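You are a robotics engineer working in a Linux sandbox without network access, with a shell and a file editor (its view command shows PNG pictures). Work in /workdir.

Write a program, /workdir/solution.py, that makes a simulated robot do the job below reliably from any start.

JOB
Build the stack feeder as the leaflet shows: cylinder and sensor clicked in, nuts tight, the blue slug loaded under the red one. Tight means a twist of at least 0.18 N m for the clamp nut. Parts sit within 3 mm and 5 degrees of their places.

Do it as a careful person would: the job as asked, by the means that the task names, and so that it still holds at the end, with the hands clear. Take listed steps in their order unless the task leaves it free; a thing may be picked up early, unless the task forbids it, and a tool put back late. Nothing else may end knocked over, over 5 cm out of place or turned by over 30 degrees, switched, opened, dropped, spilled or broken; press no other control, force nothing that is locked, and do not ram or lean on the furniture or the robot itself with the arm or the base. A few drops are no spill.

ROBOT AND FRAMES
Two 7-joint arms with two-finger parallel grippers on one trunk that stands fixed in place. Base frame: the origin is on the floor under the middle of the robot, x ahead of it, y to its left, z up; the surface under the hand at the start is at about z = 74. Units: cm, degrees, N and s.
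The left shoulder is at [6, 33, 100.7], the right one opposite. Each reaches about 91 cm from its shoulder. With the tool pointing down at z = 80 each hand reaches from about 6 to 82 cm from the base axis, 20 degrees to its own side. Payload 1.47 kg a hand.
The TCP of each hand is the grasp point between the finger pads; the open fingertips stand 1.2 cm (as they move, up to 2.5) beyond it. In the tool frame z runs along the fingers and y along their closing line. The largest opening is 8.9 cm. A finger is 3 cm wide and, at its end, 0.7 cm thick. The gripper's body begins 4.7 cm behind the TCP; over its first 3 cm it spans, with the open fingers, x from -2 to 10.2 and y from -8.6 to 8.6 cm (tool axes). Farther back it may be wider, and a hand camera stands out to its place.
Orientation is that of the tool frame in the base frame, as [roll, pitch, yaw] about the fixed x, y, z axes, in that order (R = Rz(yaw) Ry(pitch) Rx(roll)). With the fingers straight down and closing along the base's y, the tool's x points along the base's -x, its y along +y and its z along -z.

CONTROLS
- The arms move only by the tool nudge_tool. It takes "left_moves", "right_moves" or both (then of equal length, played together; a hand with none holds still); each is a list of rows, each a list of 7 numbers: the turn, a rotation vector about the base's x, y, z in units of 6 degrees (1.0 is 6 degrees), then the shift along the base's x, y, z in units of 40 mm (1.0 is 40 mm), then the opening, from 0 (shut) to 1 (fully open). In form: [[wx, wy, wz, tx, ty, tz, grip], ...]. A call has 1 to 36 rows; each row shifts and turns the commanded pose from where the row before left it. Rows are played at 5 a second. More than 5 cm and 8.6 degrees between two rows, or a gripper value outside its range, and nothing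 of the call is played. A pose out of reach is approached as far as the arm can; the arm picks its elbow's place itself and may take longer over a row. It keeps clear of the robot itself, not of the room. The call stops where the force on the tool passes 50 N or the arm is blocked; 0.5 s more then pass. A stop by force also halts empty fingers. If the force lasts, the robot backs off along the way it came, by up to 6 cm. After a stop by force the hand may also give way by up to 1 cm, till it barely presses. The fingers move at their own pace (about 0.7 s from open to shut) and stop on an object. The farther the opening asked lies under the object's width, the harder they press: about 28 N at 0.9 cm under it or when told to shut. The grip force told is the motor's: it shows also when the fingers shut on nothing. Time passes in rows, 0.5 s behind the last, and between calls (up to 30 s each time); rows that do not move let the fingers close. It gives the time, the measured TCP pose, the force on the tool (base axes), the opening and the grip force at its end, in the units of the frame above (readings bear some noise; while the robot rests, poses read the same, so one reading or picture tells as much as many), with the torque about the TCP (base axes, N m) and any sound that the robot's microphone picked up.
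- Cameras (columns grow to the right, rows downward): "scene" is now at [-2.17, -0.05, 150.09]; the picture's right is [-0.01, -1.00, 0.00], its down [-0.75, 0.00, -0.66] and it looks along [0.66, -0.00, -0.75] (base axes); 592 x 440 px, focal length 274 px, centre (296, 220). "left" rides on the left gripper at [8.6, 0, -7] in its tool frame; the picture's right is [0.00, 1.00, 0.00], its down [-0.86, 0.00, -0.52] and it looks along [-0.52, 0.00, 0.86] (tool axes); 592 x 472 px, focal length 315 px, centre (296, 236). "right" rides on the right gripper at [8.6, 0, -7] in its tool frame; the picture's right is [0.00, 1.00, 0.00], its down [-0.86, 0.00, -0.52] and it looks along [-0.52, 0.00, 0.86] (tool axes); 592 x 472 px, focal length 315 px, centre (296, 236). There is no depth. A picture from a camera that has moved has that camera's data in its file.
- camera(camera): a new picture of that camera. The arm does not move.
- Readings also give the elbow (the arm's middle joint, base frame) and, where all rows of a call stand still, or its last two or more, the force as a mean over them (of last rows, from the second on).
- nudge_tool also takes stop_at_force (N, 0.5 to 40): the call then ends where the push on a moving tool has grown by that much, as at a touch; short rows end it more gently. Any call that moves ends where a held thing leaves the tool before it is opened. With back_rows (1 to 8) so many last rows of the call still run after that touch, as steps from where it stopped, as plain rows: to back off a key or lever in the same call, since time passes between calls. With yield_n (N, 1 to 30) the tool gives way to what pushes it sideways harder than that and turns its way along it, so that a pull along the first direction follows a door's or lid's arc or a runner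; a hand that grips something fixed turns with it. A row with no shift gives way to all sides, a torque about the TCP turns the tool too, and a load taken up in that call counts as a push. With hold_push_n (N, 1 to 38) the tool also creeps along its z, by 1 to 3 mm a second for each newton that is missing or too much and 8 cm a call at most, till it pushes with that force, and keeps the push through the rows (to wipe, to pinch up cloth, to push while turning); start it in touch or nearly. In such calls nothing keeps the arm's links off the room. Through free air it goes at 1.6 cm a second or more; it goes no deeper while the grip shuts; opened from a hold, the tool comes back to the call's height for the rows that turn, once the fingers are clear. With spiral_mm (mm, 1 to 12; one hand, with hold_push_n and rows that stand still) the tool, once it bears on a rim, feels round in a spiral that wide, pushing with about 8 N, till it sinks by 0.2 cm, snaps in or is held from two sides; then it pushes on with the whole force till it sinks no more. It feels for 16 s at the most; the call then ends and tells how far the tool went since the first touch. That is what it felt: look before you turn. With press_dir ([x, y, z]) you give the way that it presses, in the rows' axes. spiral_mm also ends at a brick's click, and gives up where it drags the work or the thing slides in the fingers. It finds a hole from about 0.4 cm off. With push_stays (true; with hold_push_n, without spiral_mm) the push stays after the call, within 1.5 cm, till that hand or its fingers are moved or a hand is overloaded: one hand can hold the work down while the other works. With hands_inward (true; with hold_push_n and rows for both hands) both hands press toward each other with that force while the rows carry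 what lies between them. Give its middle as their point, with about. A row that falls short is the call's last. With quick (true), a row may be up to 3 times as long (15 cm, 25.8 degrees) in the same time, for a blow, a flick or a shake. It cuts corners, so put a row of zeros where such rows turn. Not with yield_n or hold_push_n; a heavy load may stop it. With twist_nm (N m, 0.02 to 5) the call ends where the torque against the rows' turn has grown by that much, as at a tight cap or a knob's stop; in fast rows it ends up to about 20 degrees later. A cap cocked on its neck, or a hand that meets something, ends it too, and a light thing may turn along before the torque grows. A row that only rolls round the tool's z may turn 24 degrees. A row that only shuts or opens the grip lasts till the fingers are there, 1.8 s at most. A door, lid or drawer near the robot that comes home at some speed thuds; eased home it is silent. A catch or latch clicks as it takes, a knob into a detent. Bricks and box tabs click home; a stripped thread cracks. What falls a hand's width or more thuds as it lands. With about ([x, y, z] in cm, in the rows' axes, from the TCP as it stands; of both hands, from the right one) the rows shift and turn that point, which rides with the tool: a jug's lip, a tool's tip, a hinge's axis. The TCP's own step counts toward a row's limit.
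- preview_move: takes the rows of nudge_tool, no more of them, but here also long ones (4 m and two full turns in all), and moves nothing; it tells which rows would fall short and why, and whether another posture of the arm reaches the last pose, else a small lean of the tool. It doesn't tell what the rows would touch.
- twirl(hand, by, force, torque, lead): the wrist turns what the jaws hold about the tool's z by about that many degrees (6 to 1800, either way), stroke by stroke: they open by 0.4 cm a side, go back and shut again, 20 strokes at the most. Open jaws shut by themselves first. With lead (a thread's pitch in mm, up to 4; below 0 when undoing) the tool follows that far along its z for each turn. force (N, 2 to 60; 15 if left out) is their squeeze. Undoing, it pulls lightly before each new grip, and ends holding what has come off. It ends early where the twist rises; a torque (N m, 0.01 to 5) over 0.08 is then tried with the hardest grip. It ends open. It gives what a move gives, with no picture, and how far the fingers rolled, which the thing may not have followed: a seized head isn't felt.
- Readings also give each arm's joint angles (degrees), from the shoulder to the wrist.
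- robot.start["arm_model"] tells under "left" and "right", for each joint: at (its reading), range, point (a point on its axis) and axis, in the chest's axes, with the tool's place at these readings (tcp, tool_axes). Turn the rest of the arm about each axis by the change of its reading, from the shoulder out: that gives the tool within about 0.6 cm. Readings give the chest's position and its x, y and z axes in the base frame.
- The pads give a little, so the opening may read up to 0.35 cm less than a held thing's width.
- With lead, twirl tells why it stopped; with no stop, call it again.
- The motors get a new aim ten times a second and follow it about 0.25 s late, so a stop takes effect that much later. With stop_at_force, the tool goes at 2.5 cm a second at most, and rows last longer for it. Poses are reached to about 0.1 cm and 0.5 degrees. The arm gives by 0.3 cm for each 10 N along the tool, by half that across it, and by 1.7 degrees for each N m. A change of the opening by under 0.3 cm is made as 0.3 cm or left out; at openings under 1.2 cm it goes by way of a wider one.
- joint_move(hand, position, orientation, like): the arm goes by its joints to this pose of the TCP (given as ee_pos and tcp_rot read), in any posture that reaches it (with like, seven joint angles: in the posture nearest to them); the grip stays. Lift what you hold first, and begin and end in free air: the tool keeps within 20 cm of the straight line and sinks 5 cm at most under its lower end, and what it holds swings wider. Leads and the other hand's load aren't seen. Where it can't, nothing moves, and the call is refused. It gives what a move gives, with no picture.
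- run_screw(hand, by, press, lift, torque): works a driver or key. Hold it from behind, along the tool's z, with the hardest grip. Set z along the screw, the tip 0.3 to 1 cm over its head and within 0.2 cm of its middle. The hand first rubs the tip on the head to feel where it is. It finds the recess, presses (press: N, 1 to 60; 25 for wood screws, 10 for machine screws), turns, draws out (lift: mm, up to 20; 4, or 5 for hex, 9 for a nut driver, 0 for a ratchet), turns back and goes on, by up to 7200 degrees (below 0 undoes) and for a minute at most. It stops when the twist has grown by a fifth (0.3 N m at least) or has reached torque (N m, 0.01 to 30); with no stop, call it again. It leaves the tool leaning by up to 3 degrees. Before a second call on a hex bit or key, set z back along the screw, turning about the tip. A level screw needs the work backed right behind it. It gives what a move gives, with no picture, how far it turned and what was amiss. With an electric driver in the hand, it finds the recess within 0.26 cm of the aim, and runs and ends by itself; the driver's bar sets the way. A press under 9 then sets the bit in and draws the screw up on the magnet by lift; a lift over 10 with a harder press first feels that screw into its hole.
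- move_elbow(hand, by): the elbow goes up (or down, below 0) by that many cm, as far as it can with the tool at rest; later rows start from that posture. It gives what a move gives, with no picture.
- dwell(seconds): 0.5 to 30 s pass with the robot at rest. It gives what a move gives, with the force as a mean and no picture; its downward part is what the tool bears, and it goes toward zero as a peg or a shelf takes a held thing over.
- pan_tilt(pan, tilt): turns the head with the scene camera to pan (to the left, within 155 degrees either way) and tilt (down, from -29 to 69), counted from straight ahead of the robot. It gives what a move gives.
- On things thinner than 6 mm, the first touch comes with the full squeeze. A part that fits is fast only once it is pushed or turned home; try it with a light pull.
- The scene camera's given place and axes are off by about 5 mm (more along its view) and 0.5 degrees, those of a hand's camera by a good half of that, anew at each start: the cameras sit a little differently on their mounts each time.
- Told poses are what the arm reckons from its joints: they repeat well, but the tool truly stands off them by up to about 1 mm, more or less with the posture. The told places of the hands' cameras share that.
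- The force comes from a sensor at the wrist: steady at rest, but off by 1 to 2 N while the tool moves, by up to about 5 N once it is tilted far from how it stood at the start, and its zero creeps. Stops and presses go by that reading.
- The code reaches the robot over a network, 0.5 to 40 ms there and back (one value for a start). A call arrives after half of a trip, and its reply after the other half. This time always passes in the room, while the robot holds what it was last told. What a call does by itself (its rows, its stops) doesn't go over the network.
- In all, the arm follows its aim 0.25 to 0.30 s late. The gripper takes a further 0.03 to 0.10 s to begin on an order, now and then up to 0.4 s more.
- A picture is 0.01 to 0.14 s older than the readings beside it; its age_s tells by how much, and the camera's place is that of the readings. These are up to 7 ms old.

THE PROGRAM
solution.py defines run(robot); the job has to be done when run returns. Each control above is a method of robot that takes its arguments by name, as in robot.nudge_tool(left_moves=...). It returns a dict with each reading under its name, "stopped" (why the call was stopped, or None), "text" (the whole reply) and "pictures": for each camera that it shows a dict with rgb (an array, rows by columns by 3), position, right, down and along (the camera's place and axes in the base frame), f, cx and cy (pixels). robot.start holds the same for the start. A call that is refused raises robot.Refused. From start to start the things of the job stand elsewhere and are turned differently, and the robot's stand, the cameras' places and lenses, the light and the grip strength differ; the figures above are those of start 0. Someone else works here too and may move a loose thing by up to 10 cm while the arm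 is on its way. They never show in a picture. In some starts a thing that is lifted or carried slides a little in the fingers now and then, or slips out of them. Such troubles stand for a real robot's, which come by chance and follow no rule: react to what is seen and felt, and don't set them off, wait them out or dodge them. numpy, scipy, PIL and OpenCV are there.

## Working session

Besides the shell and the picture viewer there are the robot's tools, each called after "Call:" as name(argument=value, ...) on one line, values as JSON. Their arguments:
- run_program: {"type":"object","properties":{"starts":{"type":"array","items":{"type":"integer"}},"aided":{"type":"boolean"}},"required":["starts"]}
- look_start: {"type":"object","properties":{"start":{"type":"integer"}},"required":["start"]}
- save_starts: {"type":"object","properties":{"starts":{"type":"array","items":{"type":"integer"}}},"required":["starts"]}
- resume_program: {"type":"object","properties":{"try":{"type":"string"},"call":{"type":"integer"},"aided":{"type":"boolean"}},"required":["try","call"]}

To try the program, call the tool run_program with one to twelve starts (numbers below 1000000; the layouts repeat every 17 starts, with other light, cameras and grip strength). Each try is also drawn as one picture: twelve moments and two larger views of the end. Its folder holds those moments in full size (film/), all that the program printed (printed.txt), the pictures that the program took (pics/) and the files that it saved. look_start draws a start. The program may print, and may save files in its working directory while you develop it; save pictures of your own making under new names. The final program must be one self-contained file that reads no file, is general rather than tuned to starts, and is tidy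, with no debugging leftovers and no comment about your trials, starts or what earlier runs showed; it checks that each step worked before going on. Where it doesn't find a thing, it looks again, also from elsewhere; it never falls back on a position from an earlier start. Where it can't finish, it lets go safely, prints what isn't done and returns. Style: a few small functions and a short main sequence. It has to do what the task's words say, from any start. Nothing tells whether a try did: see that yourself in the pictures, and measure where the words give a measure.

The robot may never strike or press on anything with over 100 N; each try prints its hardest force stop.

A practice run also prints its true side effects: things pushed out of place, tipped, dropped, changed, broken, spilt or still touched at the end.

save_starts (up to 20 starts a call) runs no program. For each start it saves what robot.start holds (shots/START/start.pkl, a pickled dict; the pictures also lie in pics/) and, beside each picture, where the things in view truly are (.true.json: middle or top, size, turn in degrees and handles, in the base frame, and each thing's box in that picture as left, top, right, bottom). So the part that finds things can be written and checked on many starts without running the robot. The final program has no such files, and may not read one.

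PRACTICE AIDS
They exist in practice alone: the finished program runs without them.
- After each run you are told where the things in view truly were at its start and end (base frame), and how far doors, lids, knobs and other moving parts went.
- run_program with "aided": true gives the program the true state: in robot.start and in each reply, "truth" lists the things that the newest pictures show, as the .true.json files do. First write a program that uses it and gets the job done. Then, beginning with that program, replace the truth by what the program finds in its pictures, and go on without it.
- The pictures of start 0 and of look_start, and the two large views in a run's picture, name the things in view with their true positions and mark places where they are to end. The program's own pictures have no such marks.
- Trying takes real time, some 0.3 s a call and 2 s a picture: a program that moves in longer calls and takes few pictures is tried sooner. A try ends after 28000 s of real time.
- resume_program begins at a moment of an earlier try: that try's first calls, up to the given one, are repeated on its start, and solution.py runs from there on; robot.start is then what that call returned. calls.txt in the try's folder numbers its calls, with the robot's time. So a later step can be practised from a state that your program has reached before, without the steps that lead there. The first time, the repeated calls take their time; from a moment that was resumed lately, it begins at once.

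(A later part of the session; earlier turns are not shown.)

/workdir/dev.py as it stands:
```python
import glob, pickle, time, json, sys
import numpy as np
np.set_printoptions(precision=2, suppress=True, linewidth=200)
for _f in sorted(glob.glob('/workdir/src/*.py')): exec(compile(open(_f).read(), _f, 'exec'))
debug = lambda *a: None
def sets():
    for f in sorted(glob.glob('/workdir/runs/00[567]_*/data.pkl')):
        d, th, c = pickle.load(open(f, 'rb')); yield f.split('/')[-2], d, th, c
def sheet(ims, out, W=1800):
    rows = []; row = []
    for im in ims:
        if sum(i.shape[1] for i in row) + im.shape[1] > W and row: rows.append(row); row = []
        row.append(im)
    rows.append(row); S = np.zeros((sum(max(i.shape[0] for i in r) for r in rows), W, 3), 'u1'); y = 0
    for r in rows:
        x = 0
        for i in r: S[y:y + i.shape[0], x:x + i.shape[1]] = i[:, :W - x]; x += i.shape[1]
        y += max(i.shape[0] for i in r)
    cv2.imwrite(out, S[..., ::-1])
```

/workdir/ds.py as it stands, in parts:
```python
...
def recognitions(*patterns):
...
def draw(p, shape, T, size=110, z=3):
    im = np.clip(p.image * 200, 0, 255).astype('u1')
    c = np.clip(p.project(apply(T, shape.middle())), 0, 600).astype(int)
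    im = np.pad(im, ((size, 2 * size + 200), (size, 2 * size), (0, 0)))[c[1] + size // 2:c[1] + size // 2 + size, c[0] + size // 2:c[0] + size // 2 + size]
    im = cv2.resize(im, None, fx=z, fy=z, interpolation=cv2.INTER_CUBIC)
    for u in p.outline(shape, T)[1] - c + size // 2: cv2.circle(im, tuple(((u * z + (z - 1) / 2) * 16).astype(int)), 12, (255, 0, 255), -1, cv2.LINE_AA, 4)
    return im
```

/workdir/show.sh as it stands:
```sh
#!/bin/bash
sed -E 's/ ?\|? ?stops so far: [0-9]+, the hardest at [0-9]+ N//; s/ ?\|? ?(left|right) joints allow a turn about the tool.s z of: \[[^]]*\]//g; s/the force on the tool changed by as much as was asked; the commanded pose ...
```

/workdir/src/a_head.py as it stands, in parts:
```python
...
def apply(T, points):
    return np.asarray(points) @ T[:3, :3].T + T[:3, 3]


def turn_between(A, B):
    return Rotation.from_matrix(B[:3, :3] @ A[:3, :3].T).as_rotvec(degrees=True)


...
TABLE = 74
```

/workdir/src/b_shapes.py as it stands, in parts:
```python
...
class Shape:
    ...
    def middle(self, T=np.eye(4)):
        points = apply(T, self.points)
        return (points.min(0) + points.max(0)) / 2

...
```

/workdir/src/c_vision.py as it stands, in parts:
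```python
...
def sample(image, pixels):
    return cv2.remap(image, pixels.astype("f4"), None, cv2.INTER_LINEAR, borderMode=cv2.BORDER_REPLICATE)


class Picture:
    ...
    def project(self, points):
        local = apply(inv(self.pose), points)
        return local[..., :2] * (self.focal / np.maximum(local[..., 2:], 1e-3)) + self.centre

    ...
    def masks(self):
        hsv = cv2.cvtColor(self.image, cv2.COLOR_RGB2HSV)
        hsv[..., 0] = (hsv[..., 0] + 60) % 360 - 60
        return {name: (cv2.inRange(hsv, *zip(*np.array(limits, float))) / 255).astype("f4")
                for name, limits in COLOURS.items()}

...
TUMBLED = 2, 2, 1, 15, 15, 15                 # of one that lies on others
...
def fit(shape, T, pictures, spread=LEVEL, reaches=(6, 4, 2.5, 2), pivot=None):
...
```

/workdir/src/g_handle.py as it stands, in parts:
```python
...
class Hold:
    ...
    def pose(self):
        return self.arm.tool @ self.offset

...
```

```bash
cd /workdir; python sum.py 038_start62 038_start68 038_start7 038_start86 | grep -v 'pushed\|The stack' | cut -c1-170; echo; ./show.sh 038_start61 150 | awk '/===== bridge/{p=1} p' | grep -v '^recog.* 0\.[0-4][0-9]* \[' | head -70
```

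```text
runs/038_start62 plans 12
  sensor    in hand [ 0.02 -0.05 -0.02] [ 0. 0. -0.] 0.73 SLID [ 0.07 -0.06 -0.07] [ 0. -0. -0.] 0.83 truth [-0.17 -0.08 -0.01] tilt 0/0
  bridge    pressed [ 0.01 0.04 -0.08]
runs/038_start68 plans 14
            in hand [ 0.03 -0.04 -0. ] [-0.1 0.2 -0. ] 0.4 SLID [-0.14 -0.03 1.61] [-0.1 0.2 -0. ] 0.84 truth [-0.13 -0.06 0.01] tilt 1/0
  cylinder  before grasp [ 0.08 -0.09 -0. ] [-0. -0. -0.] 0.04 truth [-5.47 -5.21 0.03] tilt 0/0
  cylinder TROUBLE it has been moved [144]
  cylinder recognised cylinder [50.34 25.53 76.17] [44.45 21.93 75.3 ] [-82. 43. -43.] 0.29 [0.33 0.63]
  cylinder recognised cylinder [50.34 25.53 76.17] [45.85 19.25 75.68] [45. 95. 98.] 0.34 [0.42 0.81]
  sensor    before grasp [ 0.02 -0.12 -0. ] [-0. -0. -2.2] 0.77 truth [ 0.01 0.1 -0.02] tilt 0/0
  tube     TROUBLE stopped in row 12 (right hand): the held thing left the tool
  tube      sits [ 0.18 -0.01 -0.11] [ 0.5 -2.5 -0.2] 0.34 [0. 0.]
  tube     recognised tube [60.05 -8.34 89.24] [ 56.5 -12.47 74. ] [-0. -0. 83.] 0.34 [0.94 0.39]
  blue slu  outlet 0.26 0.09
  blue slu  outlet 0.24 0.084
  red slug  outlet 0.26 0.08
runs/038_start70 plans 12
  bridge    pressed [ 0.07 -0. -0.03]
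  blue slu  outlet 0.16 0.075
  blue slu  outlet 0.16 0.074
runs/038_start71 plans 11
  pusher    pressed [-0.03 0.08 0.01]
runs/038_start72 plans 13
  sensor    in hand [0.03 0.06 0.01] [-0. -0.2 0. ] 0.41 SLID [-0.36 0.05 0.59] [-0. 0.2 -0. ] 0.66 truth [-0.02 -0.11 0.33] tilt 2/0
  sensor    set down [ 0.01 -0. -0.34]
  sensor   TROUBLE stopped in row 18 (left hand): the held thing left the tool
  sensor    sits [-0.05 0.05 -0.53] [-1.2 4.6 0.4] 0.38 [0. 0.]
  sensor   recognised sensor [ 63.14 -12.16 84.08] [ 63.25 -14.43 75.01] [-72. 68. 72.] 0.44 [0. 0.]
  sensor   recognised sensor [ 63.14 -12.16 84.08] [ 63.4 -14.57 74.84] [ 2. -126. -126.] 0.47 [0. 0.]
  sensor   recognised sensor [ 59.39 -12.65 76.22] [ 59.86 -11.13 75.01] [ 67. 71. -67.] 0.45 [0.87 0.74]
  sensor   recognised sensor [ 59.39 -12.65 76.22] [ 59.85 -11.13 75.01] [ 66. 71. -66.] 0.45 [0.86 0.74]
  sensor    in hand [ 0.07 -0.08 0.06] [-0. 0.2 0. ] 0.62 SLID [ 0.32 -0.08 -0.16] [-0. 0.3 0. ] 0.75 truth [-0.01 -0.01 -0.13] tilt 1/0
  sensor    pressed [0.1 0.05 0.2 ]
  bridge    pressed [ 0.1 -0. -0.03]
runs/038_start73 plans 12
  pusher    before grasp [ 0.02 0.02 -0. ] [-0. 0. -0.1] 0.01 truth [ 6.62 -1.04 0. ] tilt 0/0
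  pusher   TROUBLE it has been moved [45]
  cylinder  pressed [0.04 0.02 0.42]
  sensor    pressed [0.09 0.01 0.2 ]
runs/038_start74 plans 13
  pusher   TROUBLE the left hand met something [50]
  cylinder recognised cylinder [84.23 13.88 74. ] [87.15 12.02 75.3 ] [89. 12. 12.] 0.21 [0.32 1. ]
  cylinder TROUBLE stopped in row 3 (left hand): the held thing left the tool
  blue slu  outlet 0.18 0.061
  blue slu  outlet 0.18 0.062
  red slug  outlet 0.24 0.07
runs/038_start75 plans 11
  pusher    pressed [-0.01 -0.02 0.07]
  red slug  outlet 0.18 0.075
runs/038_start76 plans 12
  sensor    in hand [0.03 0.05 0.03] [ 0. 0.2 -0. ] 0.5 SLID [-0.04 0.05 0.22] [ 0. 2.5 -0. ] 0.81 truth [-0.03 0.16 -0.01] tilt 3/2
  bridge    in hand [ 0.15 -0.1 0.06] [-0. 0. 0.1] 0.33 SLID [-0.09 0.04 0.79] [ 0. 0.7 -0.1] 0.61 truth [0.09 0.06 0.15] tilt 1/1
runs/038_start77 plans 12
  bridge    pressed [ 0.05 -0.01 -0.04]
  tube      in hand [-0.01 0.09 0.03] [-0. -0.1 -0. ] 0.56 SLID [0.01 0.09 0.9 ] [-0. -0.3 -0. ] 0.84 truth [ 0.05 0.12 -0.04] tilt 0/0
runs/038_start86 plans 13
  pusher    before grasp [-0.05 -0. 0. ] [-0. -0. -0.] 0.02 truth [ 3.57 7.95 -0. ] tilt 0/0
  pusher   TROUBLE it has been moved [44]

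===== bridge [303]
recognised bridge [ 66.68 -29.47  74.  ] [ 66.41 -29.66  74.  ] [-0. -0. 93.] 0.8 [0.8  0.73]
plan bridge right True 5.6 pick lean [ 0. -0.  0.] 180.0 place lean [0. 0. 0.] 198.0 [ 69.5 -11.9  75.2] [ 0. -0. 90.]
  before grasp [ 0.06  0.   -0.  ] [ 0. -0. -0.] 0.7 truth [-0.06 -0.04 -0.06] tilt 0/0
  gripped 5.6 [ 0.08 -0.08  0.04] [-0.3 -0.   0. ]
    [322 t=701.7 nudge_tool ] | stopped in row 7 (right hand): the held thing left the tool
TROUBLE stopped in row 7 (right hand): the held thing left the tool [324]
recognised bridge [ 67.86 -21.77  84.52] [ 66.71 -27.    74.  ] [-0. -0. 93.] 0.79 [0.86 0.58]
recognised bridge [ 66.71 -27.    76.36] [ 66.71 -26.99  74.  ] [-0. -0. 93.] 0.79 [0.75 0.81]
plan bridge right True 5.6 pick lean [-0. -0. -0.] 183.0 place lean [0. 0. 0.] 198.0 [ 69.5 -11.9  75.2] [ 0. -0. 90.]
  before grasp [ 0.03  0.05 -0.  ] [-0.  0. -0.] 0.69 truth [-0.04 -0.06 -0.06] tilt 0/0
  gripped 5.6 [-0.04 -0.07 -0.05] [0.4 0.  0.1]
    [350 t=765.8 nudge_tool ] | stopped in row 2 (right hand): the held thing left the tool
TROUBLE stopped in row 2 (right hand): the held thing left the tool [352]
recognised bridge [ 66.73 -27.02  81.02] [ 66.92 -27.64  74.  ] [  0.  -0. -89.] 0.8 [0.82 0.75]
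plan bridge right True 5.6 pick lean [ 0. -0.  0.] 184.0 place lean [0. 0. 0.] 198.0 [ 69.5 -11.9  75.2] [  0.   0. -90.]
  before grasp [ 0.04  0.01 -0.  ] [0. 0. 0.] 0.71 truth [-0.06 -0.07 -0.06] tilt 0/0
  gripped 5.6 [0.02 0.08 0.07] [-0.3  0.1  0.1]
    [370 t=809.6 nudge_tool ] | stopped in row 9 (right hand): the held thing left the tool
TROUBLE stopped in row 9 (right hand): the held thing left the tool [372]
  sits [-0.03 -0.2   0.11] [-0.9 -0.9 -0.7] 0.2 [0.69 0.59]
TROUBLE it is nowhere to be seen [498]
  sits [-0.02 -0.14  0.18] [-0.1 -1.6 -1. ] 0.18 [0.68 0.59]
TROUBLE it is nowhere to be seen [622]
  sits [ 0.13 -0.01  0.12] [ 1.  -2.1 -0. ] 0.19 [0.67 0.57]
TROUBLE it is nowhere to be seen [746]
  sits [ 0.03 -0.07  0.2 ] [-0.  -0.7 -0.6] 0.19 [0.68 0.58]
TROUBLE it is nowhere to be seen [870]
Not done: bridge, near nut, far nut, tube, blue slug, red slug. With the bridge: it is nowhere to be seen.
                                                                                                                                                      
```

```bash
cd /workdir && ./show.sh 038_start61 150 | awk '/372\]/{p=1} p' | head -24; ls runs/038_start61/dbg_3[7-9]* runs/038_start61/dbg_4[0-2]*; python - <<'E'
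import cv2, glob
fs = sorted(glob.glob('runs/038_start61/dbg_3[7-9]*r.jpg') + glob.glob('runs/038_start61/dbg_4[0-9]*r.jpg'))[:4]
ims = [cv2.resize(cv2.imread(f), None, fx=.7, fy=.7) for f in fs]
import numpy as np
cv2.imwrite('v/a.png', np.vstack([np.hstack(ims[:2]), np.hstack(ims[2:])]))
E
```

```text
TROUBLE stopped in row 9 (right hand): the held thing left the tool [372]
  sits [-0.03 -0.2   0.11] [-0.9 -0.9 -0.7] 0.2 [0.69 0.59]
recognised bridge [ 69.58 -11.98  84.48] [71.53 -8.35 79.4 ] [ 66. -75. -75.] 0.31 [0.1 0.1]
recognised bridge [ 69.58 -11.98  84.48] [ 65.59 -14.88  78.72] [-176.  -35.   -0.] 0.33 [0.54 0.7 ]
recognised bridge [ 69.58 -11.98  84.48] [ 66.19 -16.88  80.6 ] [  23. -116. -116.] 0.37 [0.68 0.73]
recognised bridge [ 70.74 -13.83  74.  ] [ 67.09 -11.71  76.81] [ 53.  78. -53.] 0.33 [0.65 0.74]
recognised bridge [ 70.74 -13.83  74.  ] [69.87 -9.51 79.4 ] [  4. 125. 125.] 0.32 [0.15 0.  ]
recognised bridge [ 70.74 -13.83  74.  ] [ 67.72 -13.38  80.67] [-101. -148.   -2.] 0.36 [0.77 0.61]
recognised bridge [ 69.54 -11.91  75.2 ] [ 65.53 -14.85  78.72] [-177.  -33.   -0.] 0.34 [0.54 0.7 ]
recognised bridge [ 69.54 -11.91  75.2 ] [65.34 -5.27 76.81] [-5. 90.  5.] 0.33 [0. 0.]
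recognised bridge [ 69.54 -11.91  75.2 ] [ 62.39 -14.62  80.02] [57. 84. 84.] 0.37 [0.6  0.66]
recognised bridge [ 67.86 -21.77  84.52] [ 68.6  -17.85  78.72] [101. 149.  -0.] 0.3 [0.13 0.24]
recognised bridge [ 67.86 -21.77  84.52] [ 67.51 -14.91  76.81] [ 69.  69. -69.] 0.32 [0.25 0.16]
recognised bridge [ 67.86 -21.77  84.52] [ 67.56 -14.71  77.6 ] [ 71.  68. -65.] 0.33 [0.36 0.19]
recognised bridge [ 66.73 -27.02  81.02] [ 65.97 -22.22  79.4 ] [82. 44. 44.] 0.17 [0.   0.03]
recognised bridge [ 66.73 -27.02  81.02] [ 67.99 -22.34  76.81] [-74.  66.  74.] 0.27 [0.   0.03]
recognised bridge [ 66.73 -27.02  81.02] [ 63.99 -22.23  80.17] [70. 69. 70.] 0.27 [0.   0.15]
recognised bridge [ 65.04 -15.14  74.  ] [ 67.7  -11.43  76.81] [ 52.  79. -52.] 0.32 [0.77 0.86]
recognised bridge [ 65.04 -15.14  74.  ] [65.68 -9.41 76.81] [-19.  88.  19.] 0.31 [0.05 0.41]
recognised bridge [ 65.04 -15.14  74.  ] [ 64.88 -11.25  80.94] [-180.   -0.   -1.] 0.35 [0.32 0.66]
recognised bridge [ 73.84 -11.71  74.  ] [72.36 -7.75 79.4 ] [ 70. -68. -68.] 0.3 [0.09 0.3 ]
recognised bridge [ 73.84 -11.71  74.  ] [68.89 -7.19 78.72] [-127. -127.    0.] 0.36 [0.  0.4]
recognised bridge [ 73.84 -11.71  74.  ] [68.89 -6.51 78.99] [-127.  126.    2.] 0.33 [0.  0.3]
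recognised bridge [ 71.49 -14.25  74.  ] [ 67.96 -13.89  78.72] [101. 149.  -0.] 0.35 [0.61 0.74]
runs/038_start61/dbg_381c.jpg
runs/038_start61/dbg_391r.jpg
runs/038_start61/dbg_398r.jpg
runs/038_start61/dbg_405r.jpg
runs/038_start61/dbg_412r.jpg
runs/038_start61/dbg_419r.jpg
```

View /workdir/v/a.png

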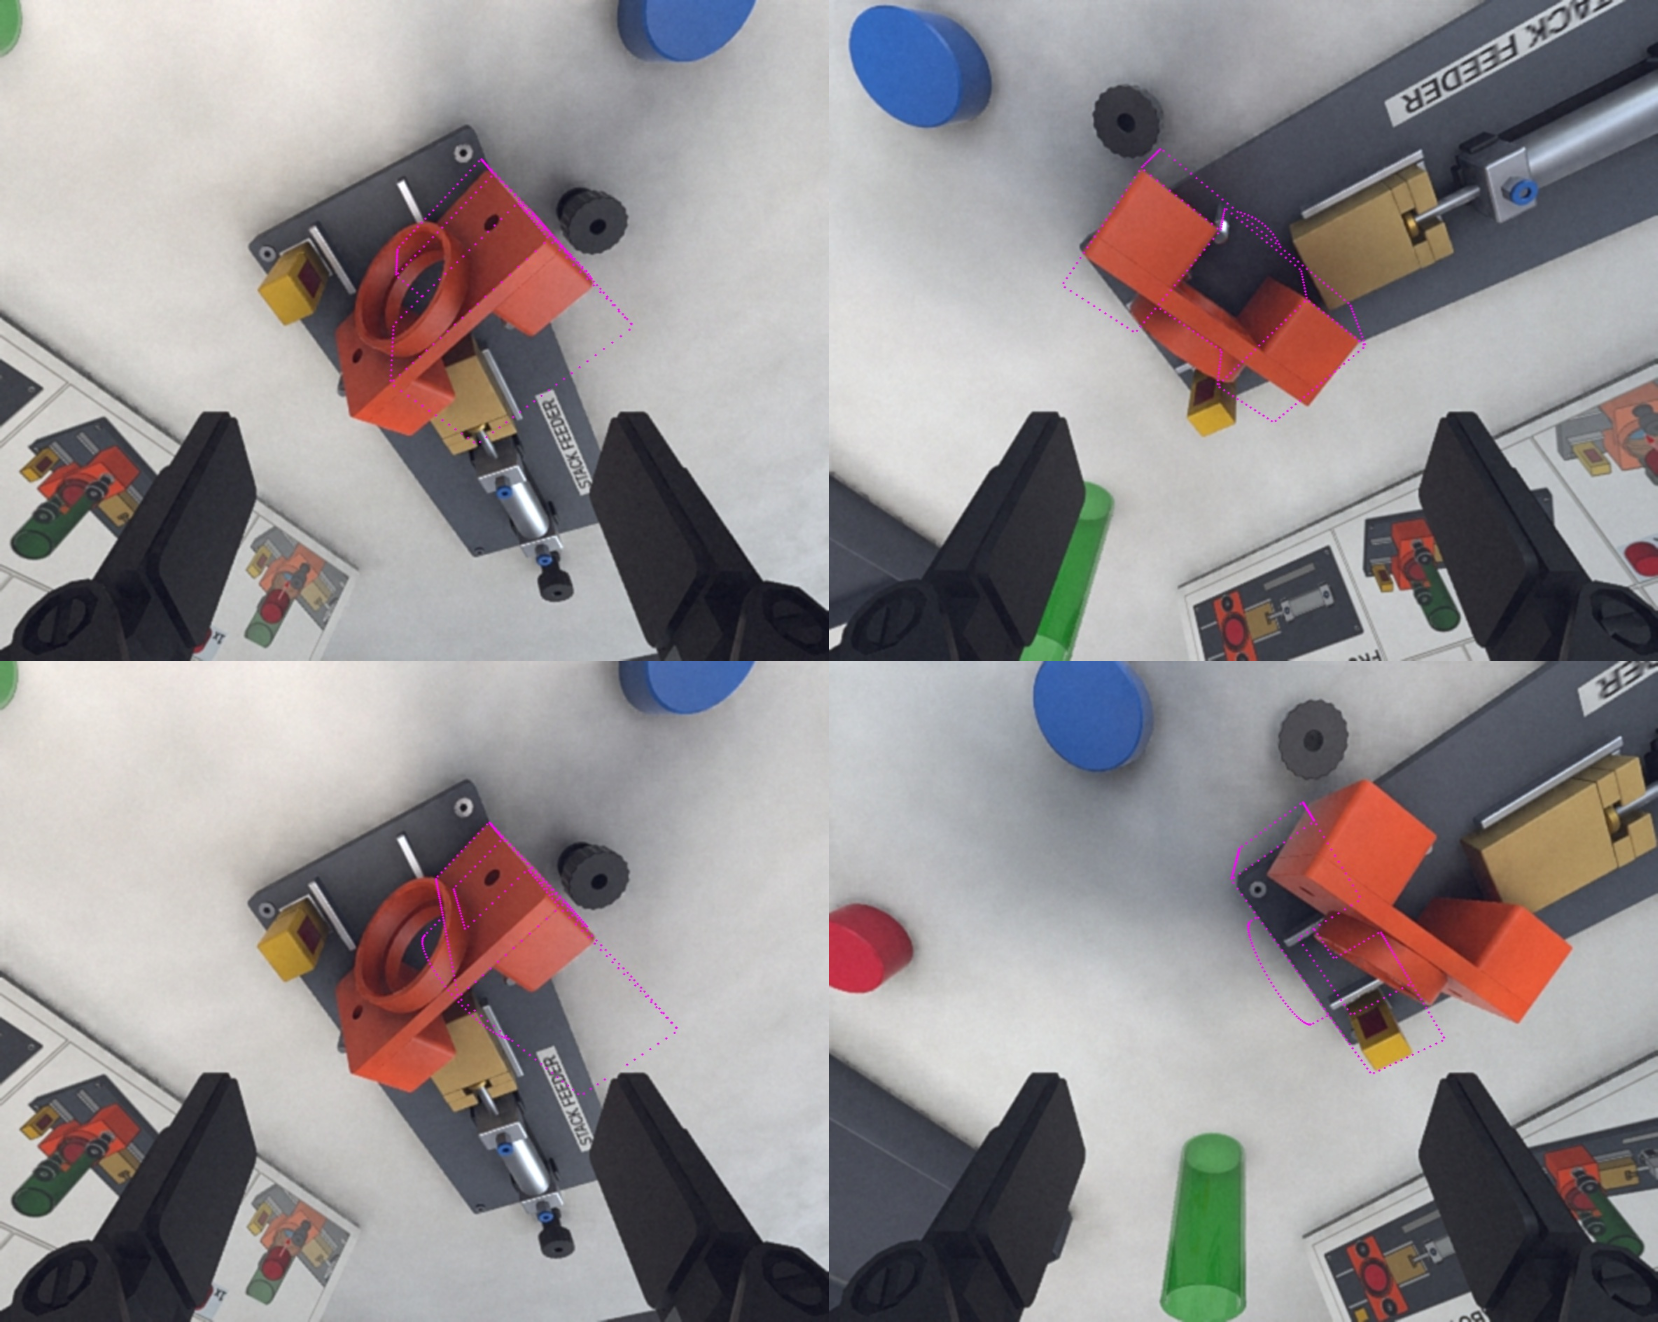

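```bash
cd /workdir && cat > t_any.py <<'E'
from ds import *
def inside_patch(shape, colours, spot, pictures, count=800, rounds=150):
    rng = np.random.default_rng(0)
    points = shape.points[rng.choice(len(shape.points), 60)] - shape.middle()
    gaps = [np.minimum(cv2.distanceTransform((sum(picture.masks[c] for c in colours) == 0).astype("u1"), cv2.DIST_L2, 3), 80) ** 0.5 for picture in pictures]
    turns = Rotation.random(count, random_state=0)
    places = (*spot[:2], TABLE + 4) + rng.uniform(-1, 1, (count, 3)) * (4, 4, 2)
    costs = np.full(count, np.inf)
    for scale in np.geomspace(1.2, 0.1, rounds):
        new_turns = Rotation.from_rotvec(rng.normal(0, scale / 4, (count, 3))) * turns
        new_places = places + rng.normal(0, scale, (count, 3))
        cloud = points @ new_turns.as_matrix().transpose(0, 2, 1) + new_places[:, None]
        new = sum(sample(gap, picture.project(cloud)).mean(1) for gap, picture in zip(gaps, pictures)) + np.maximum(TABLE - cloud[..., 2].min(1), 0)
        better = new < costs
        turns = Rotation.from_quat(np.where(better[:, None], new_turns.as_quat(), turns.as_quat()))
        places[better], costs[better] = new_places[better], new[better]
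    return [(-costs[k], pose(places[k], turns[k].as_rotvec(degrees=True)) @ pose(-shape.middle())) for k in costs.argsort()]
if __name__ == '__main__':
  ims = []
  for run, i, part, spot, T, sup, get in recognitions('038_start61', '038_start72'):
    if not (run[-2:] == '61' and i in (391, 398, 405, 412, 419) or run[-2:] == '72' and part.name == 'sensor' and spot[0] > 58): continue
    ps = get(); t0 = time.time(); starts = []
    for sc, P in inside_patch(part.shape, [part.colour] + ['tan'] * (part.colour == 'yellow'), spot, ps):
        if len(starts) < 24 and all(norm(turn_between(P, o)) > 25 for o, _ in starts): starts.append((P, sc))
    t1 = time.time()
    fits = sorted([(fit(part.shape, P, ps, TUMBLED, (12, 9, 6, 4, 2.5, 2)), k, sc) for k, (P, sc) in enumerate(starts)], key=lambda f: -f[0].score)
    print(run, i, part.name, spot, f'{t1 - t0:.1f} {time.time() - t1:.1f}', [(k, round(-sc, 2), round(f.score), round(f.support, 2)) for f, k, sc in fits[:4]], apply(fits[0][0].pose, part.shape.middle()), fits[0][0].pose[2, :3])
    ims += [draw(p, part.shape, fits[0][0].pose, 200, 1) for p in ps]
  sheet(ims, 'v/a.png', 1600)
E
python t_any.py 2>&1 | sed 's/np.float[0-9]*//g'
```

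```text
038_start61 391 bridge [ 69.58 -11.98  84.48] 1.0 0.8 [(0, (0.23), 200, (0.79)), (1, (0.29), 20, (0.48)), (6, (0.67), -12, (0.43)), (9, (0.72), -21, (0.41))] [ 67.91 -13.81  78.64] [-0.94  0.01  0.33]
038_start61 398 bridge [ 70.74 -13.83  74.  ] 1.0 0.8 [(0, (0.25), 193, (0.82)), (7, (0.87), -2, (0.45)), (10, (0.95), -21, (0.4)), (1, (0.29), -39, (0.38))] [ 67.92 -13.81  78.6 ] [-0.94  0.    0.34]
038_start61 405 bridge [ 69.54 -11.91  75.2 ] 1.0 0.7 [(1, (0.31), 198, (0.79)), (0, (0.19), 197, (0.79)), (9, (0.71), 78, (0.59)), (4, (0.48), 4, (0.46))] [ 67.89 -13.82  78.64] [ 0.94 -0.    0.33]
038_start61 412 bridge [ 67.86 -21.77  84.52] 0.9 0.7 [(1, (0.28), 208, (0.8)), (0, (0.12), 208, (0.79)), (3, (0.37), 23, (0.49)), (7, (0.5), -33, (0.37))] [ 67.88 -13.83  78.67] [-0.94  0.01  0.34]
038_start61 419 bridge [ 66.73 -27.02  81.02] 0.9 0.6 [(5, (0.41), -38, (0.34)), (1, (0.22), -40, (0.36)), (4, (0.4), -43, (0.34)), (6, (0.48), -52, (0.29))] [ 67.73 -12.04  77.74] [-0.37  0.05 -0.93]
038_start72 211 sensor [ 63.14 -12.16  84.08] 0.7 0.4 [(19, (0.0), -6, (0.42)), (16, (0.0), -12, (0.38)), (17, (0.0), -14, (0.37)), (23, (0.0), -23, (0.24))] [60.24 -2.61 77.83] [0.42 0.89 0.18]
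038_start72 218 sensor [ 59.39 -12.65  76.22] 0.8 0.4 [(18, (0.0), -6, (0.41)), (16, (0.0), -15, (0.36)), (13, (0.0), -16, (0.35)), (4, (0.0), -20, (0.3))] [58.68 -2.67 76.7 ] [-0.63  0.41  0.66]
```

```bash
cd /workdir && ls && wc -l src/*.py && cat src/a_head.py src/b_shapes.py
```

```text
cal.pkl
cam0.json
crop.py
dev.py
ds.py
e1.py
e2.py
ed.py
flip.pkl
geo.py
lib0.py
m_fing.py
m_parts.py
m_plate.py
measure.py
old_f_steps.txt
pics
plan.txt
plan2.txt
plate.json
rect.py
runs
shots
show.sh
solution.py
src
start0
sum.py
t_any.py
t_bev.py
t_c.py
t_cal.py
t_col.py
t_cost.py
t_flip.py
t_hold.py
t_hv.py
t_hv2.py
t_leaf.py
t_lean.py
t_m.py
t_out.py
t_plan.py
t_rec.py
t_roll.py
t_s2.py
t_scene.py
t_slide.py
t_win.py
t_x.py
up.py
v
x_c.py
x_collect.py
x_dev.py
x_r.py
x_t.py
   54 src/a_head.py
  229 src/b_shapes.py
  182 src/c_vision.py
  166 src/d_arm.py
  159 src/e_plan.py
  240 src/f_look.py
  291 src/g_handle.py
 1321 total
"""Builds the stack feeder of the leaflet.

Each part is found in the pictures, measured by fitting its edge model, regrasped on the table
if it lies the wrong way or out of reach, lined up over its place by the hand camera and put in
by feel. Lengths are in cm, angles in degrees, poses are 4 x 4 matrices in the base frame.
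"""
from collections import namedtuple
from contextlib import suppress
from copy import copy
from dataclasses import dataclass
from functools import cache, cached_property
from itertools import product

import cv2
import numpy as np
from numpy.linalg import inv, norm
from scipy.spatial.transform import Rotation


class Trouble(Exception):
    """A step did not work out and has to be tried afresh."""


# ---------------------------------------------------------------- poses

def pose(shift=(0, 0, 0), turn=(0, 0, 0)):
    T = np.eye(4)
    T[:3, :3] = cv2.Rodrigues(np.radians(np.array(turn, float)))[0]
    T[:3, 3] = shift
    return T


def spin(angle):
    return pose(turn=(0, 0, angle))


def raised(T, height):
    return pose((0, 0, height)) @ T


def backed(T, distance):
    return T @ pose((0, 0, -distance))


def apply(T, points):
    return np.asarray(points) @ T[:3, :3].T + T[:3, 3]


def turn_between(A, B):
    return Rotation.from_matrix(B[:3, :3] @ A[:3, :3].T).as_rotvec(degrees=True)


DOWN = pose(turn=(0, 180, 0))
TABLE = 74


# ---------------------------------------------------------------- shapes

def prism(outline, low, high, axis=2):
    """A convex solid: its face planes, and samples of its edges with direction and both face normals."""
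    count, up = len(outline), np.eye(3)[axis]
    foot, head = (np.roll(np.c_[outline, np.full(count, z)], axis + 1, 1) for z in (low, high))
    sides = np.cross(np.roll(foot, -1, 0) - foot, up)
    sides /= norm(sides, axis=1, keepdims=True)
    samples = []
    for i in range(count):
        edges = [(head[i - 1], head[i], sides[i - 1], up, False)]
        if high - low > 0.03:
            edges += [(foot[i - 1], foot[i], sides[i - 1], -up, False),
                      (foot[i], head[i], sides[i - 1], sides[i], count > 4)]
        for a, b, face, other_face, smooth in edges:
            pieces = int(norm(b - a) / 0.273) + 1
            samples += [[*(a + (k + 0.5) / pieces * (b - a)), *((b - a) / pieces), *face, *other_face, smooth]
                        for k in range(pieces)]
    planes = np.vstack([np.c_[sides, (sides * foot).sum(1)], [*up, high], [*-up, -low]])
    return planes, np.array(samples)


def box(x, y, z):
    """Each extent is a pair of limits or a half width."""
    (x0, x1), (y0, y1), (z0, z1) = (sorted(v) if np.ndim(v) else (-v, v) for v in (x, y, z))
    return prism(np.array([(x0, y0), (x1, y0), (x1, y1), (x0, y1)]), z0, z1)


def rod(radius, span, at=(0, 0), axis=2):
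    angles = np.linspace(0, 2 * np.pi, 32 if radius > 0.8 else 16, endpoint=False)
    radius *= 1 + angles[1] ** 2 / 12
    return prism(radius * np.c_[np.cos(angles), np.sin(angles)] + at, *span, axis)


def both(solid):
    """The solid for the side -1 and for the side +1."""
    return solid(-1), solid(1)


class Shape:
    """A union of solids, whose rounded edges seem to lie inside their faces by the bevel."""

    def __init__(self, *solids, bevel=0.005):
        self.solids, self.bevel = solids, bevel
        samples = np.vstack([samples for _, samples in solids])
        self.points = samples[:, :3]
        touching = sum((self.points @ planes[:, :3].T - planes[:, 3]).max(1) < 0.004 for planes, _ in solids)
        self.edges = samples[touching == 1]

    def moved(self, T):
        """The solids of the shape at the pose T."""
        turn = T[:3, :3].T
        return [(np.c_[planes[:, :3] @ turn, planes[:, 3] + planes[:, :3] @ turn @ T[:3, 3]],
                 np.c_[(apply(T, samples[:, :3]), *(samples[:, k:k + 3] @ turn for k in (3, 6, 9)), samples[:, 12])])
                for planes, samples in self.solids]

    def middle(self, T=np.eye(4)):
        points = apply(T, self.points)
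        return (points.min(0) + points.max(0)) / 2

    def entry(self, eye, points):
        """At which share of the way from the eye to each point the shape is met; inf where it is not."""
        first = np.full(len(points), np.inf)
        for planes, _ in self.solids:
            start = (planes[:, :3] @ eye - planes[:, 3] + 0.004)[:, None]
            slope = planes[:, :3] @ (points - eye).T + 1e-12
            share = -start / slope
            enters, leaves = np.where(slope < 0, share, 0).max(0), np.where(slope > 0, share, np.inf).min(0)
            first = np.where((enters > 0) & (enters < leaves), np.minimum(first, enters), first)
        return first

    def seen_from(self, eye):
        """The edge samples that show, and their directions."""
        sight = eye - self.edges[:, :3]
        one, other = ((self.edges[:, k:k + 3] * sight).sum(1) > 0 for k in (6, 9))
        edges = self.edges[np.where(self.edges[:, 12] > 0, one ^ other, one | other)]
        edges = edges[self.entry(eye, edges[:, :3]) >= 1]
        return edges[:, :3] - self.bevel * (edges[:, 6:9] + edges[:, 9:12]) * (1 - edges[:, 12:]), edges[:, 3:6]


def finger_length(opening):
    """How far the fingertips stand beyond the TCP."""
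    return np.sqrt(5.3 ** 2 - (opening / 2 - 1) ** 2) - 2.81


def hand_boxes(opening):
    tip, pad = finger_length(opening), opening / 2
    links = [(0, 0.72, 0, 3.75), (0.7, 1.2, 1.55, 3.75), (0.3, 2, 3.7, 5.7), (1, 3.6, 5.2, 7), (2, 4.9, 6.6, 8.6)]
    fingers = [((-1.55, 1.55), (side * (pad + inner), side * (pad + outer)), (tip - near, tip - far))
               for side in (-1, 1) for inner, outer, near, far in links]
    return fingers + [((-2, 2), (-5, 5), (-4.7, -8)), ((-5.8, 3.8), (-5, 5), (-8, -15)),
                      ((3.8, 11), (-1.5, 1.5), (-6.6, -10)), ((-5, 5), (-5, 5), (-15, -28))]


@cache
def hand_shape(opening):
    return Shape(*(box(*extents) for extents in hand_boxes(opening)))


@cache
def hand_points(opening):
    """Points on the hand's surface, so close together near the fingers that no stud fits between them."""
    points = []
    for extents in hand_boxes(opening):
        step = 1.1 if max(extents[2]) > -10 else 3
        cloud = np.array(list(product(*(np.linspace(a, b, int(abs(b - a) / step) + 2) for a, b in extents))))
        points.append(cloud[((cloud == cloud[0]) | (cloud == cloud[-1])).any(1)])
    return np.vstack(points)


PLATE = Shape(
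    box(14.5, 6, (-1.2, 0)), box((-10.82, -0.77), (-4.77, -3.61), (0, 0.02)),
    box((-11.84, -2.76), 1.25, (0, 0.15)), box((-1.4, -1.05), 1.9, (0, 0.55)),
    box((11.91, 12.91), (3.4, 4.2), (0, 1.5)),
    *both(lambda s: rod(0.3, (0, 4.4), (7.2, 4.2 * s))),
    *both(lambda s: box((-7.3 + 4.61 * s, -7.3 + 4.82 * s), 0.88, (0, 0.72))),
    *(box(x, (2.07 * s, 2.49 * s), (0, 0.85)) for x in ((-1.39, 4.15), (10.23, 13.98)) for s in (-1, 1)),
    *(box(x, (1.37 * s, 1.62 * s), (0, 1.14)) for x in ((-11.55, -10.44), (-4.16, -3.05)) for s in (-1, 1)))
PUSHER = Shape(
    box((-1.5, 3), 2, (0, 2.2)), box((-3, -1.5), 2, (0, 0.65)),
    *both(lambda s: box((-3, -2.1), (0.4 * s, 2 * s), (0.65, 2.2))),
    *both(lambda s: box((-2.1, -1.5), (0.8 * s, 2 * s), (0.65, 2.2))), bevel=0.025)
CYLINDER = Shape(
    rod(1.1, (-2.9, 2.9), axis=0), rod(0.25, (4.5, 7.4), axis=0), rod(0.68, (7.4, 7.7), axis=0),
    *both(lambda s: box((2.9 * s, 4.5 * s), 1.3, 1.3)),
    *both(lambda s: rod(0.43, (1.3, 2.25), (3.7 * s, 0))), bevel=0.02)
SENSOR = Shape(box(1, 0.8, (0, 4)), box(0.53, 0.42, (-0.04, 0)), box(1.01, 0.81, (1.38, 1.42)),
               box(0.6, (-0.84, -0.8), (1.8, 3.5)), bevel=0.035)
BRIDGE = Shape(
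    box(2.8, 5.4, (2.7, 3.5)), rod(2.8, (3.5, 4.7)), rod(2.45, (4.7, 4.72)),
    *both(lambda s: box(2.8, (2.1 * s, 5.4 * s), (0, 2.7))), *both(lambda s: rod(0.34, (3.5, 3.52), (0, 4.2 * s))))
NUT = Shape(rod(1.28, (1.8, 3)), rod(0.72, (0.25, 1.8)), rod(0.95, (0, 0.25)), rod(0.32, (3, 3.02)), bevel=0.015)
TUBE = Shape(rod(2.4, (0, 10)))
SLUG = Shape(rod(2, (0, 2.5)), bevel=0.04)
LEAFLET = Shape(*Shape(box(21, (0, 29.7), (-0.02, 0))).moved(pose((0, 0, 0.55), (61, 0, 0))))


# ---------------------------------------------------------------- parts

X, Y, Z = np.eye(3)
Handle = namedtuple("Handle", "middle across width depth round_about", defaults=[None])
Grasp = namedtuple("Grasp", "tool middle width cost")
UPRIGHT, SIDES, ENDS, OVER = [(0, 0, 0)], [(90, 0, 0), (-90, 0, 0)], [(0, 90, 0), (0, -90, 0)], [(180, 0, 0)]
GAP = 0.8  # by so much the fingers open wider than a part


@dataclass
class Part:
    name: str
    shape: Shape
    colour: str
    place: tuple       # on the plate
    entry: float       # so far above its place it first meets the assembly
    lies: list         # the turns in which it can lie, the right one first
    handles: list      # where it can be held, the best one first
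    symmetry: int = 1  # it fits in so many turns about the vertical
    tips_from: tuple = ()  # turns from which it falls into the right one
    rolls: float = 0       # by about so much it may roll between the pads
    window: tuple = ()     # points of a plum window in its side that faces -y
    base: str = "plate"    # the thing that it is lined up with
    push: float = 0        # the force that clicks it in
    thread: float = 0      # so far it is screwed down
    overtravel: float = 0.4  # by so much it is lowered past its place, to be sure that it bears

    @property
    def length(self):
        return np.ptp(self.shape.points, axis=0).max()

    def resting(self, turn):
        """The pose in which the part lies on the origin."""
        T = pose(turn=turn)
        return pose((*-self.shape.middle(T)[:2], -apply(T, self.shape.points)[:, 2].min())) @ T

    @cached_property
    def grasps(self):
        grasps = []
        pitches = np.add.outer((0, 90, 180, 270), (-30, -15, -7, 0, 7, 15, 30, 45)).ravel()
        for rank, handle in enumerate(self.handles):
            axis, step = (Z, 180) if handle.round_about is None else (handle.round_about, 22.5)
            side = np.roll(handle.across, 1)
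            start = pose(handle.middle)
            start[:3, :3] = np.c_[np.cross(handle.across, side), handle.across, side]
            for angle, pitch in product(np.arange(0, 180, step), pitches):
                for flip in (0, 180):
                    T = pose(handle.middle, axis * angle) @ pose(-np.array(handle.middle)) @ start
                    T = T @ pose(turn=Y * pitch) @ spin(flip)
                    depth = min(handle.depth, self.room_for_fingers(T, handle.width))
                    if depth > -0.35:
                        tool = T @ pose(Z * (depth - finger_length(handle.width)))
                        grasps.append(Grasp(tool, handle.middle, handle.width, rank + 2 * (handle.depth - depth)))
        return grasps

    def room_for_fingers(self, T, width):
        """How far fingertips can go along T before they near a face on which the part may lie."""
        tips = apply(T, list(product((-1.55, 1.55), np.array((-1, 1)) * ((width + GAP) / 2 + 0.72), (0,))))
        low, high, way = self.shape.points.min(0), self.shape.points.max(0), T[:3, 2]
        room = np.where(way > 0, high - tips.max(0), tips.min(0) - low) - 0.2
        facing = np.abs(way) > 0.45
        return (room[facing] / np.abs(way[facing])).min()


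def nut(name, y):
    return Part(name, NUT, "black", (7.2, y, 3.5), 1, UPRIGHT + ENDS[:1] + OVER + [(0, 79, 0)],
                [Handle((0, 0, 2.4), X, 2.6, 0.8, Z), Handle((0, 0, 1.5), Z, 3, 0.5)], symmetry=16, thread=0.45)


def slug(colour):
    return Part(colour + " slug", SLUG, colour, (7.2, 0, 12.7), 0.8, UPRIGHT + ENDS[:1],
                [Handle((0, 0, 1.25), X, 4, 0, Z), Handle((0, 0, 1.25), Z, 2.5, 0.5)],
                symmetry=16, base="tube", overtravel=0)


PARTS = [
    Part("pusher", PUSHER, "tan", (2.05, 0, 0), 0.85, UPRIGHT + SIDES + ENDS + OVER,
         [Handle((0, 0, 1.1), Y, 4, 0), Handle((0, 0, 1.1), X, 6, 0.2), Handle((0.5, 0, 1.1), Z, 2.2, 0.5)]),
    Part("cylinder", CYLINDER, "silver", (-7.3, 0, 1.45), 1.45, UPRIGHT + SIDES,
         [Handle((0, 0, 0), Y, 2.2, 0.7, X)], tips_from=((30, 0, 0), (-30, 0, 0)), rolls=2, push=30),
    Part("sensor", SENSOR, "yellow", (12.41, 3.8, 0.18), 1.3, UPRIGHT + SIDES + ENDS + OVER,
         [Handle((0, 0, 2.2), X, 2, 0.6), Handle((0, 0, 2.2), Y, 1.6, 0.4)],
         window=tuple(product((-0.3, 0, 0.3), (-0.9,), (2.3, 2.7, 3.1))), push=25),
    Part("bridge", BRIDGE, "orange", (7.2, 0, 0), 4.4, UPRIGHT + SIDES[:1] + ENDS[:1] + OVER,
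         [Handle((0, 0, 3.1), X, 5.6, 0.55), Handle((0, 3.8, 1.9), X, 5.6, 0.5), Handle((0, 4.4, 1.75), Z, 3.5, 0.5)],
         symmetry=2),
    nut("near nut", -4.2), nut("far nut", 4.2),
    Part("tube", TUBE, "green", (7.2, 0, 3.5), 1.2, UPRIGHT + ENDS[:1],
         [Handle((0, 0, 7.5), X, 4.8, 0.5, Z)], symmetry=16, base="bridge"),
    slug("blue"), slug("red")]
```

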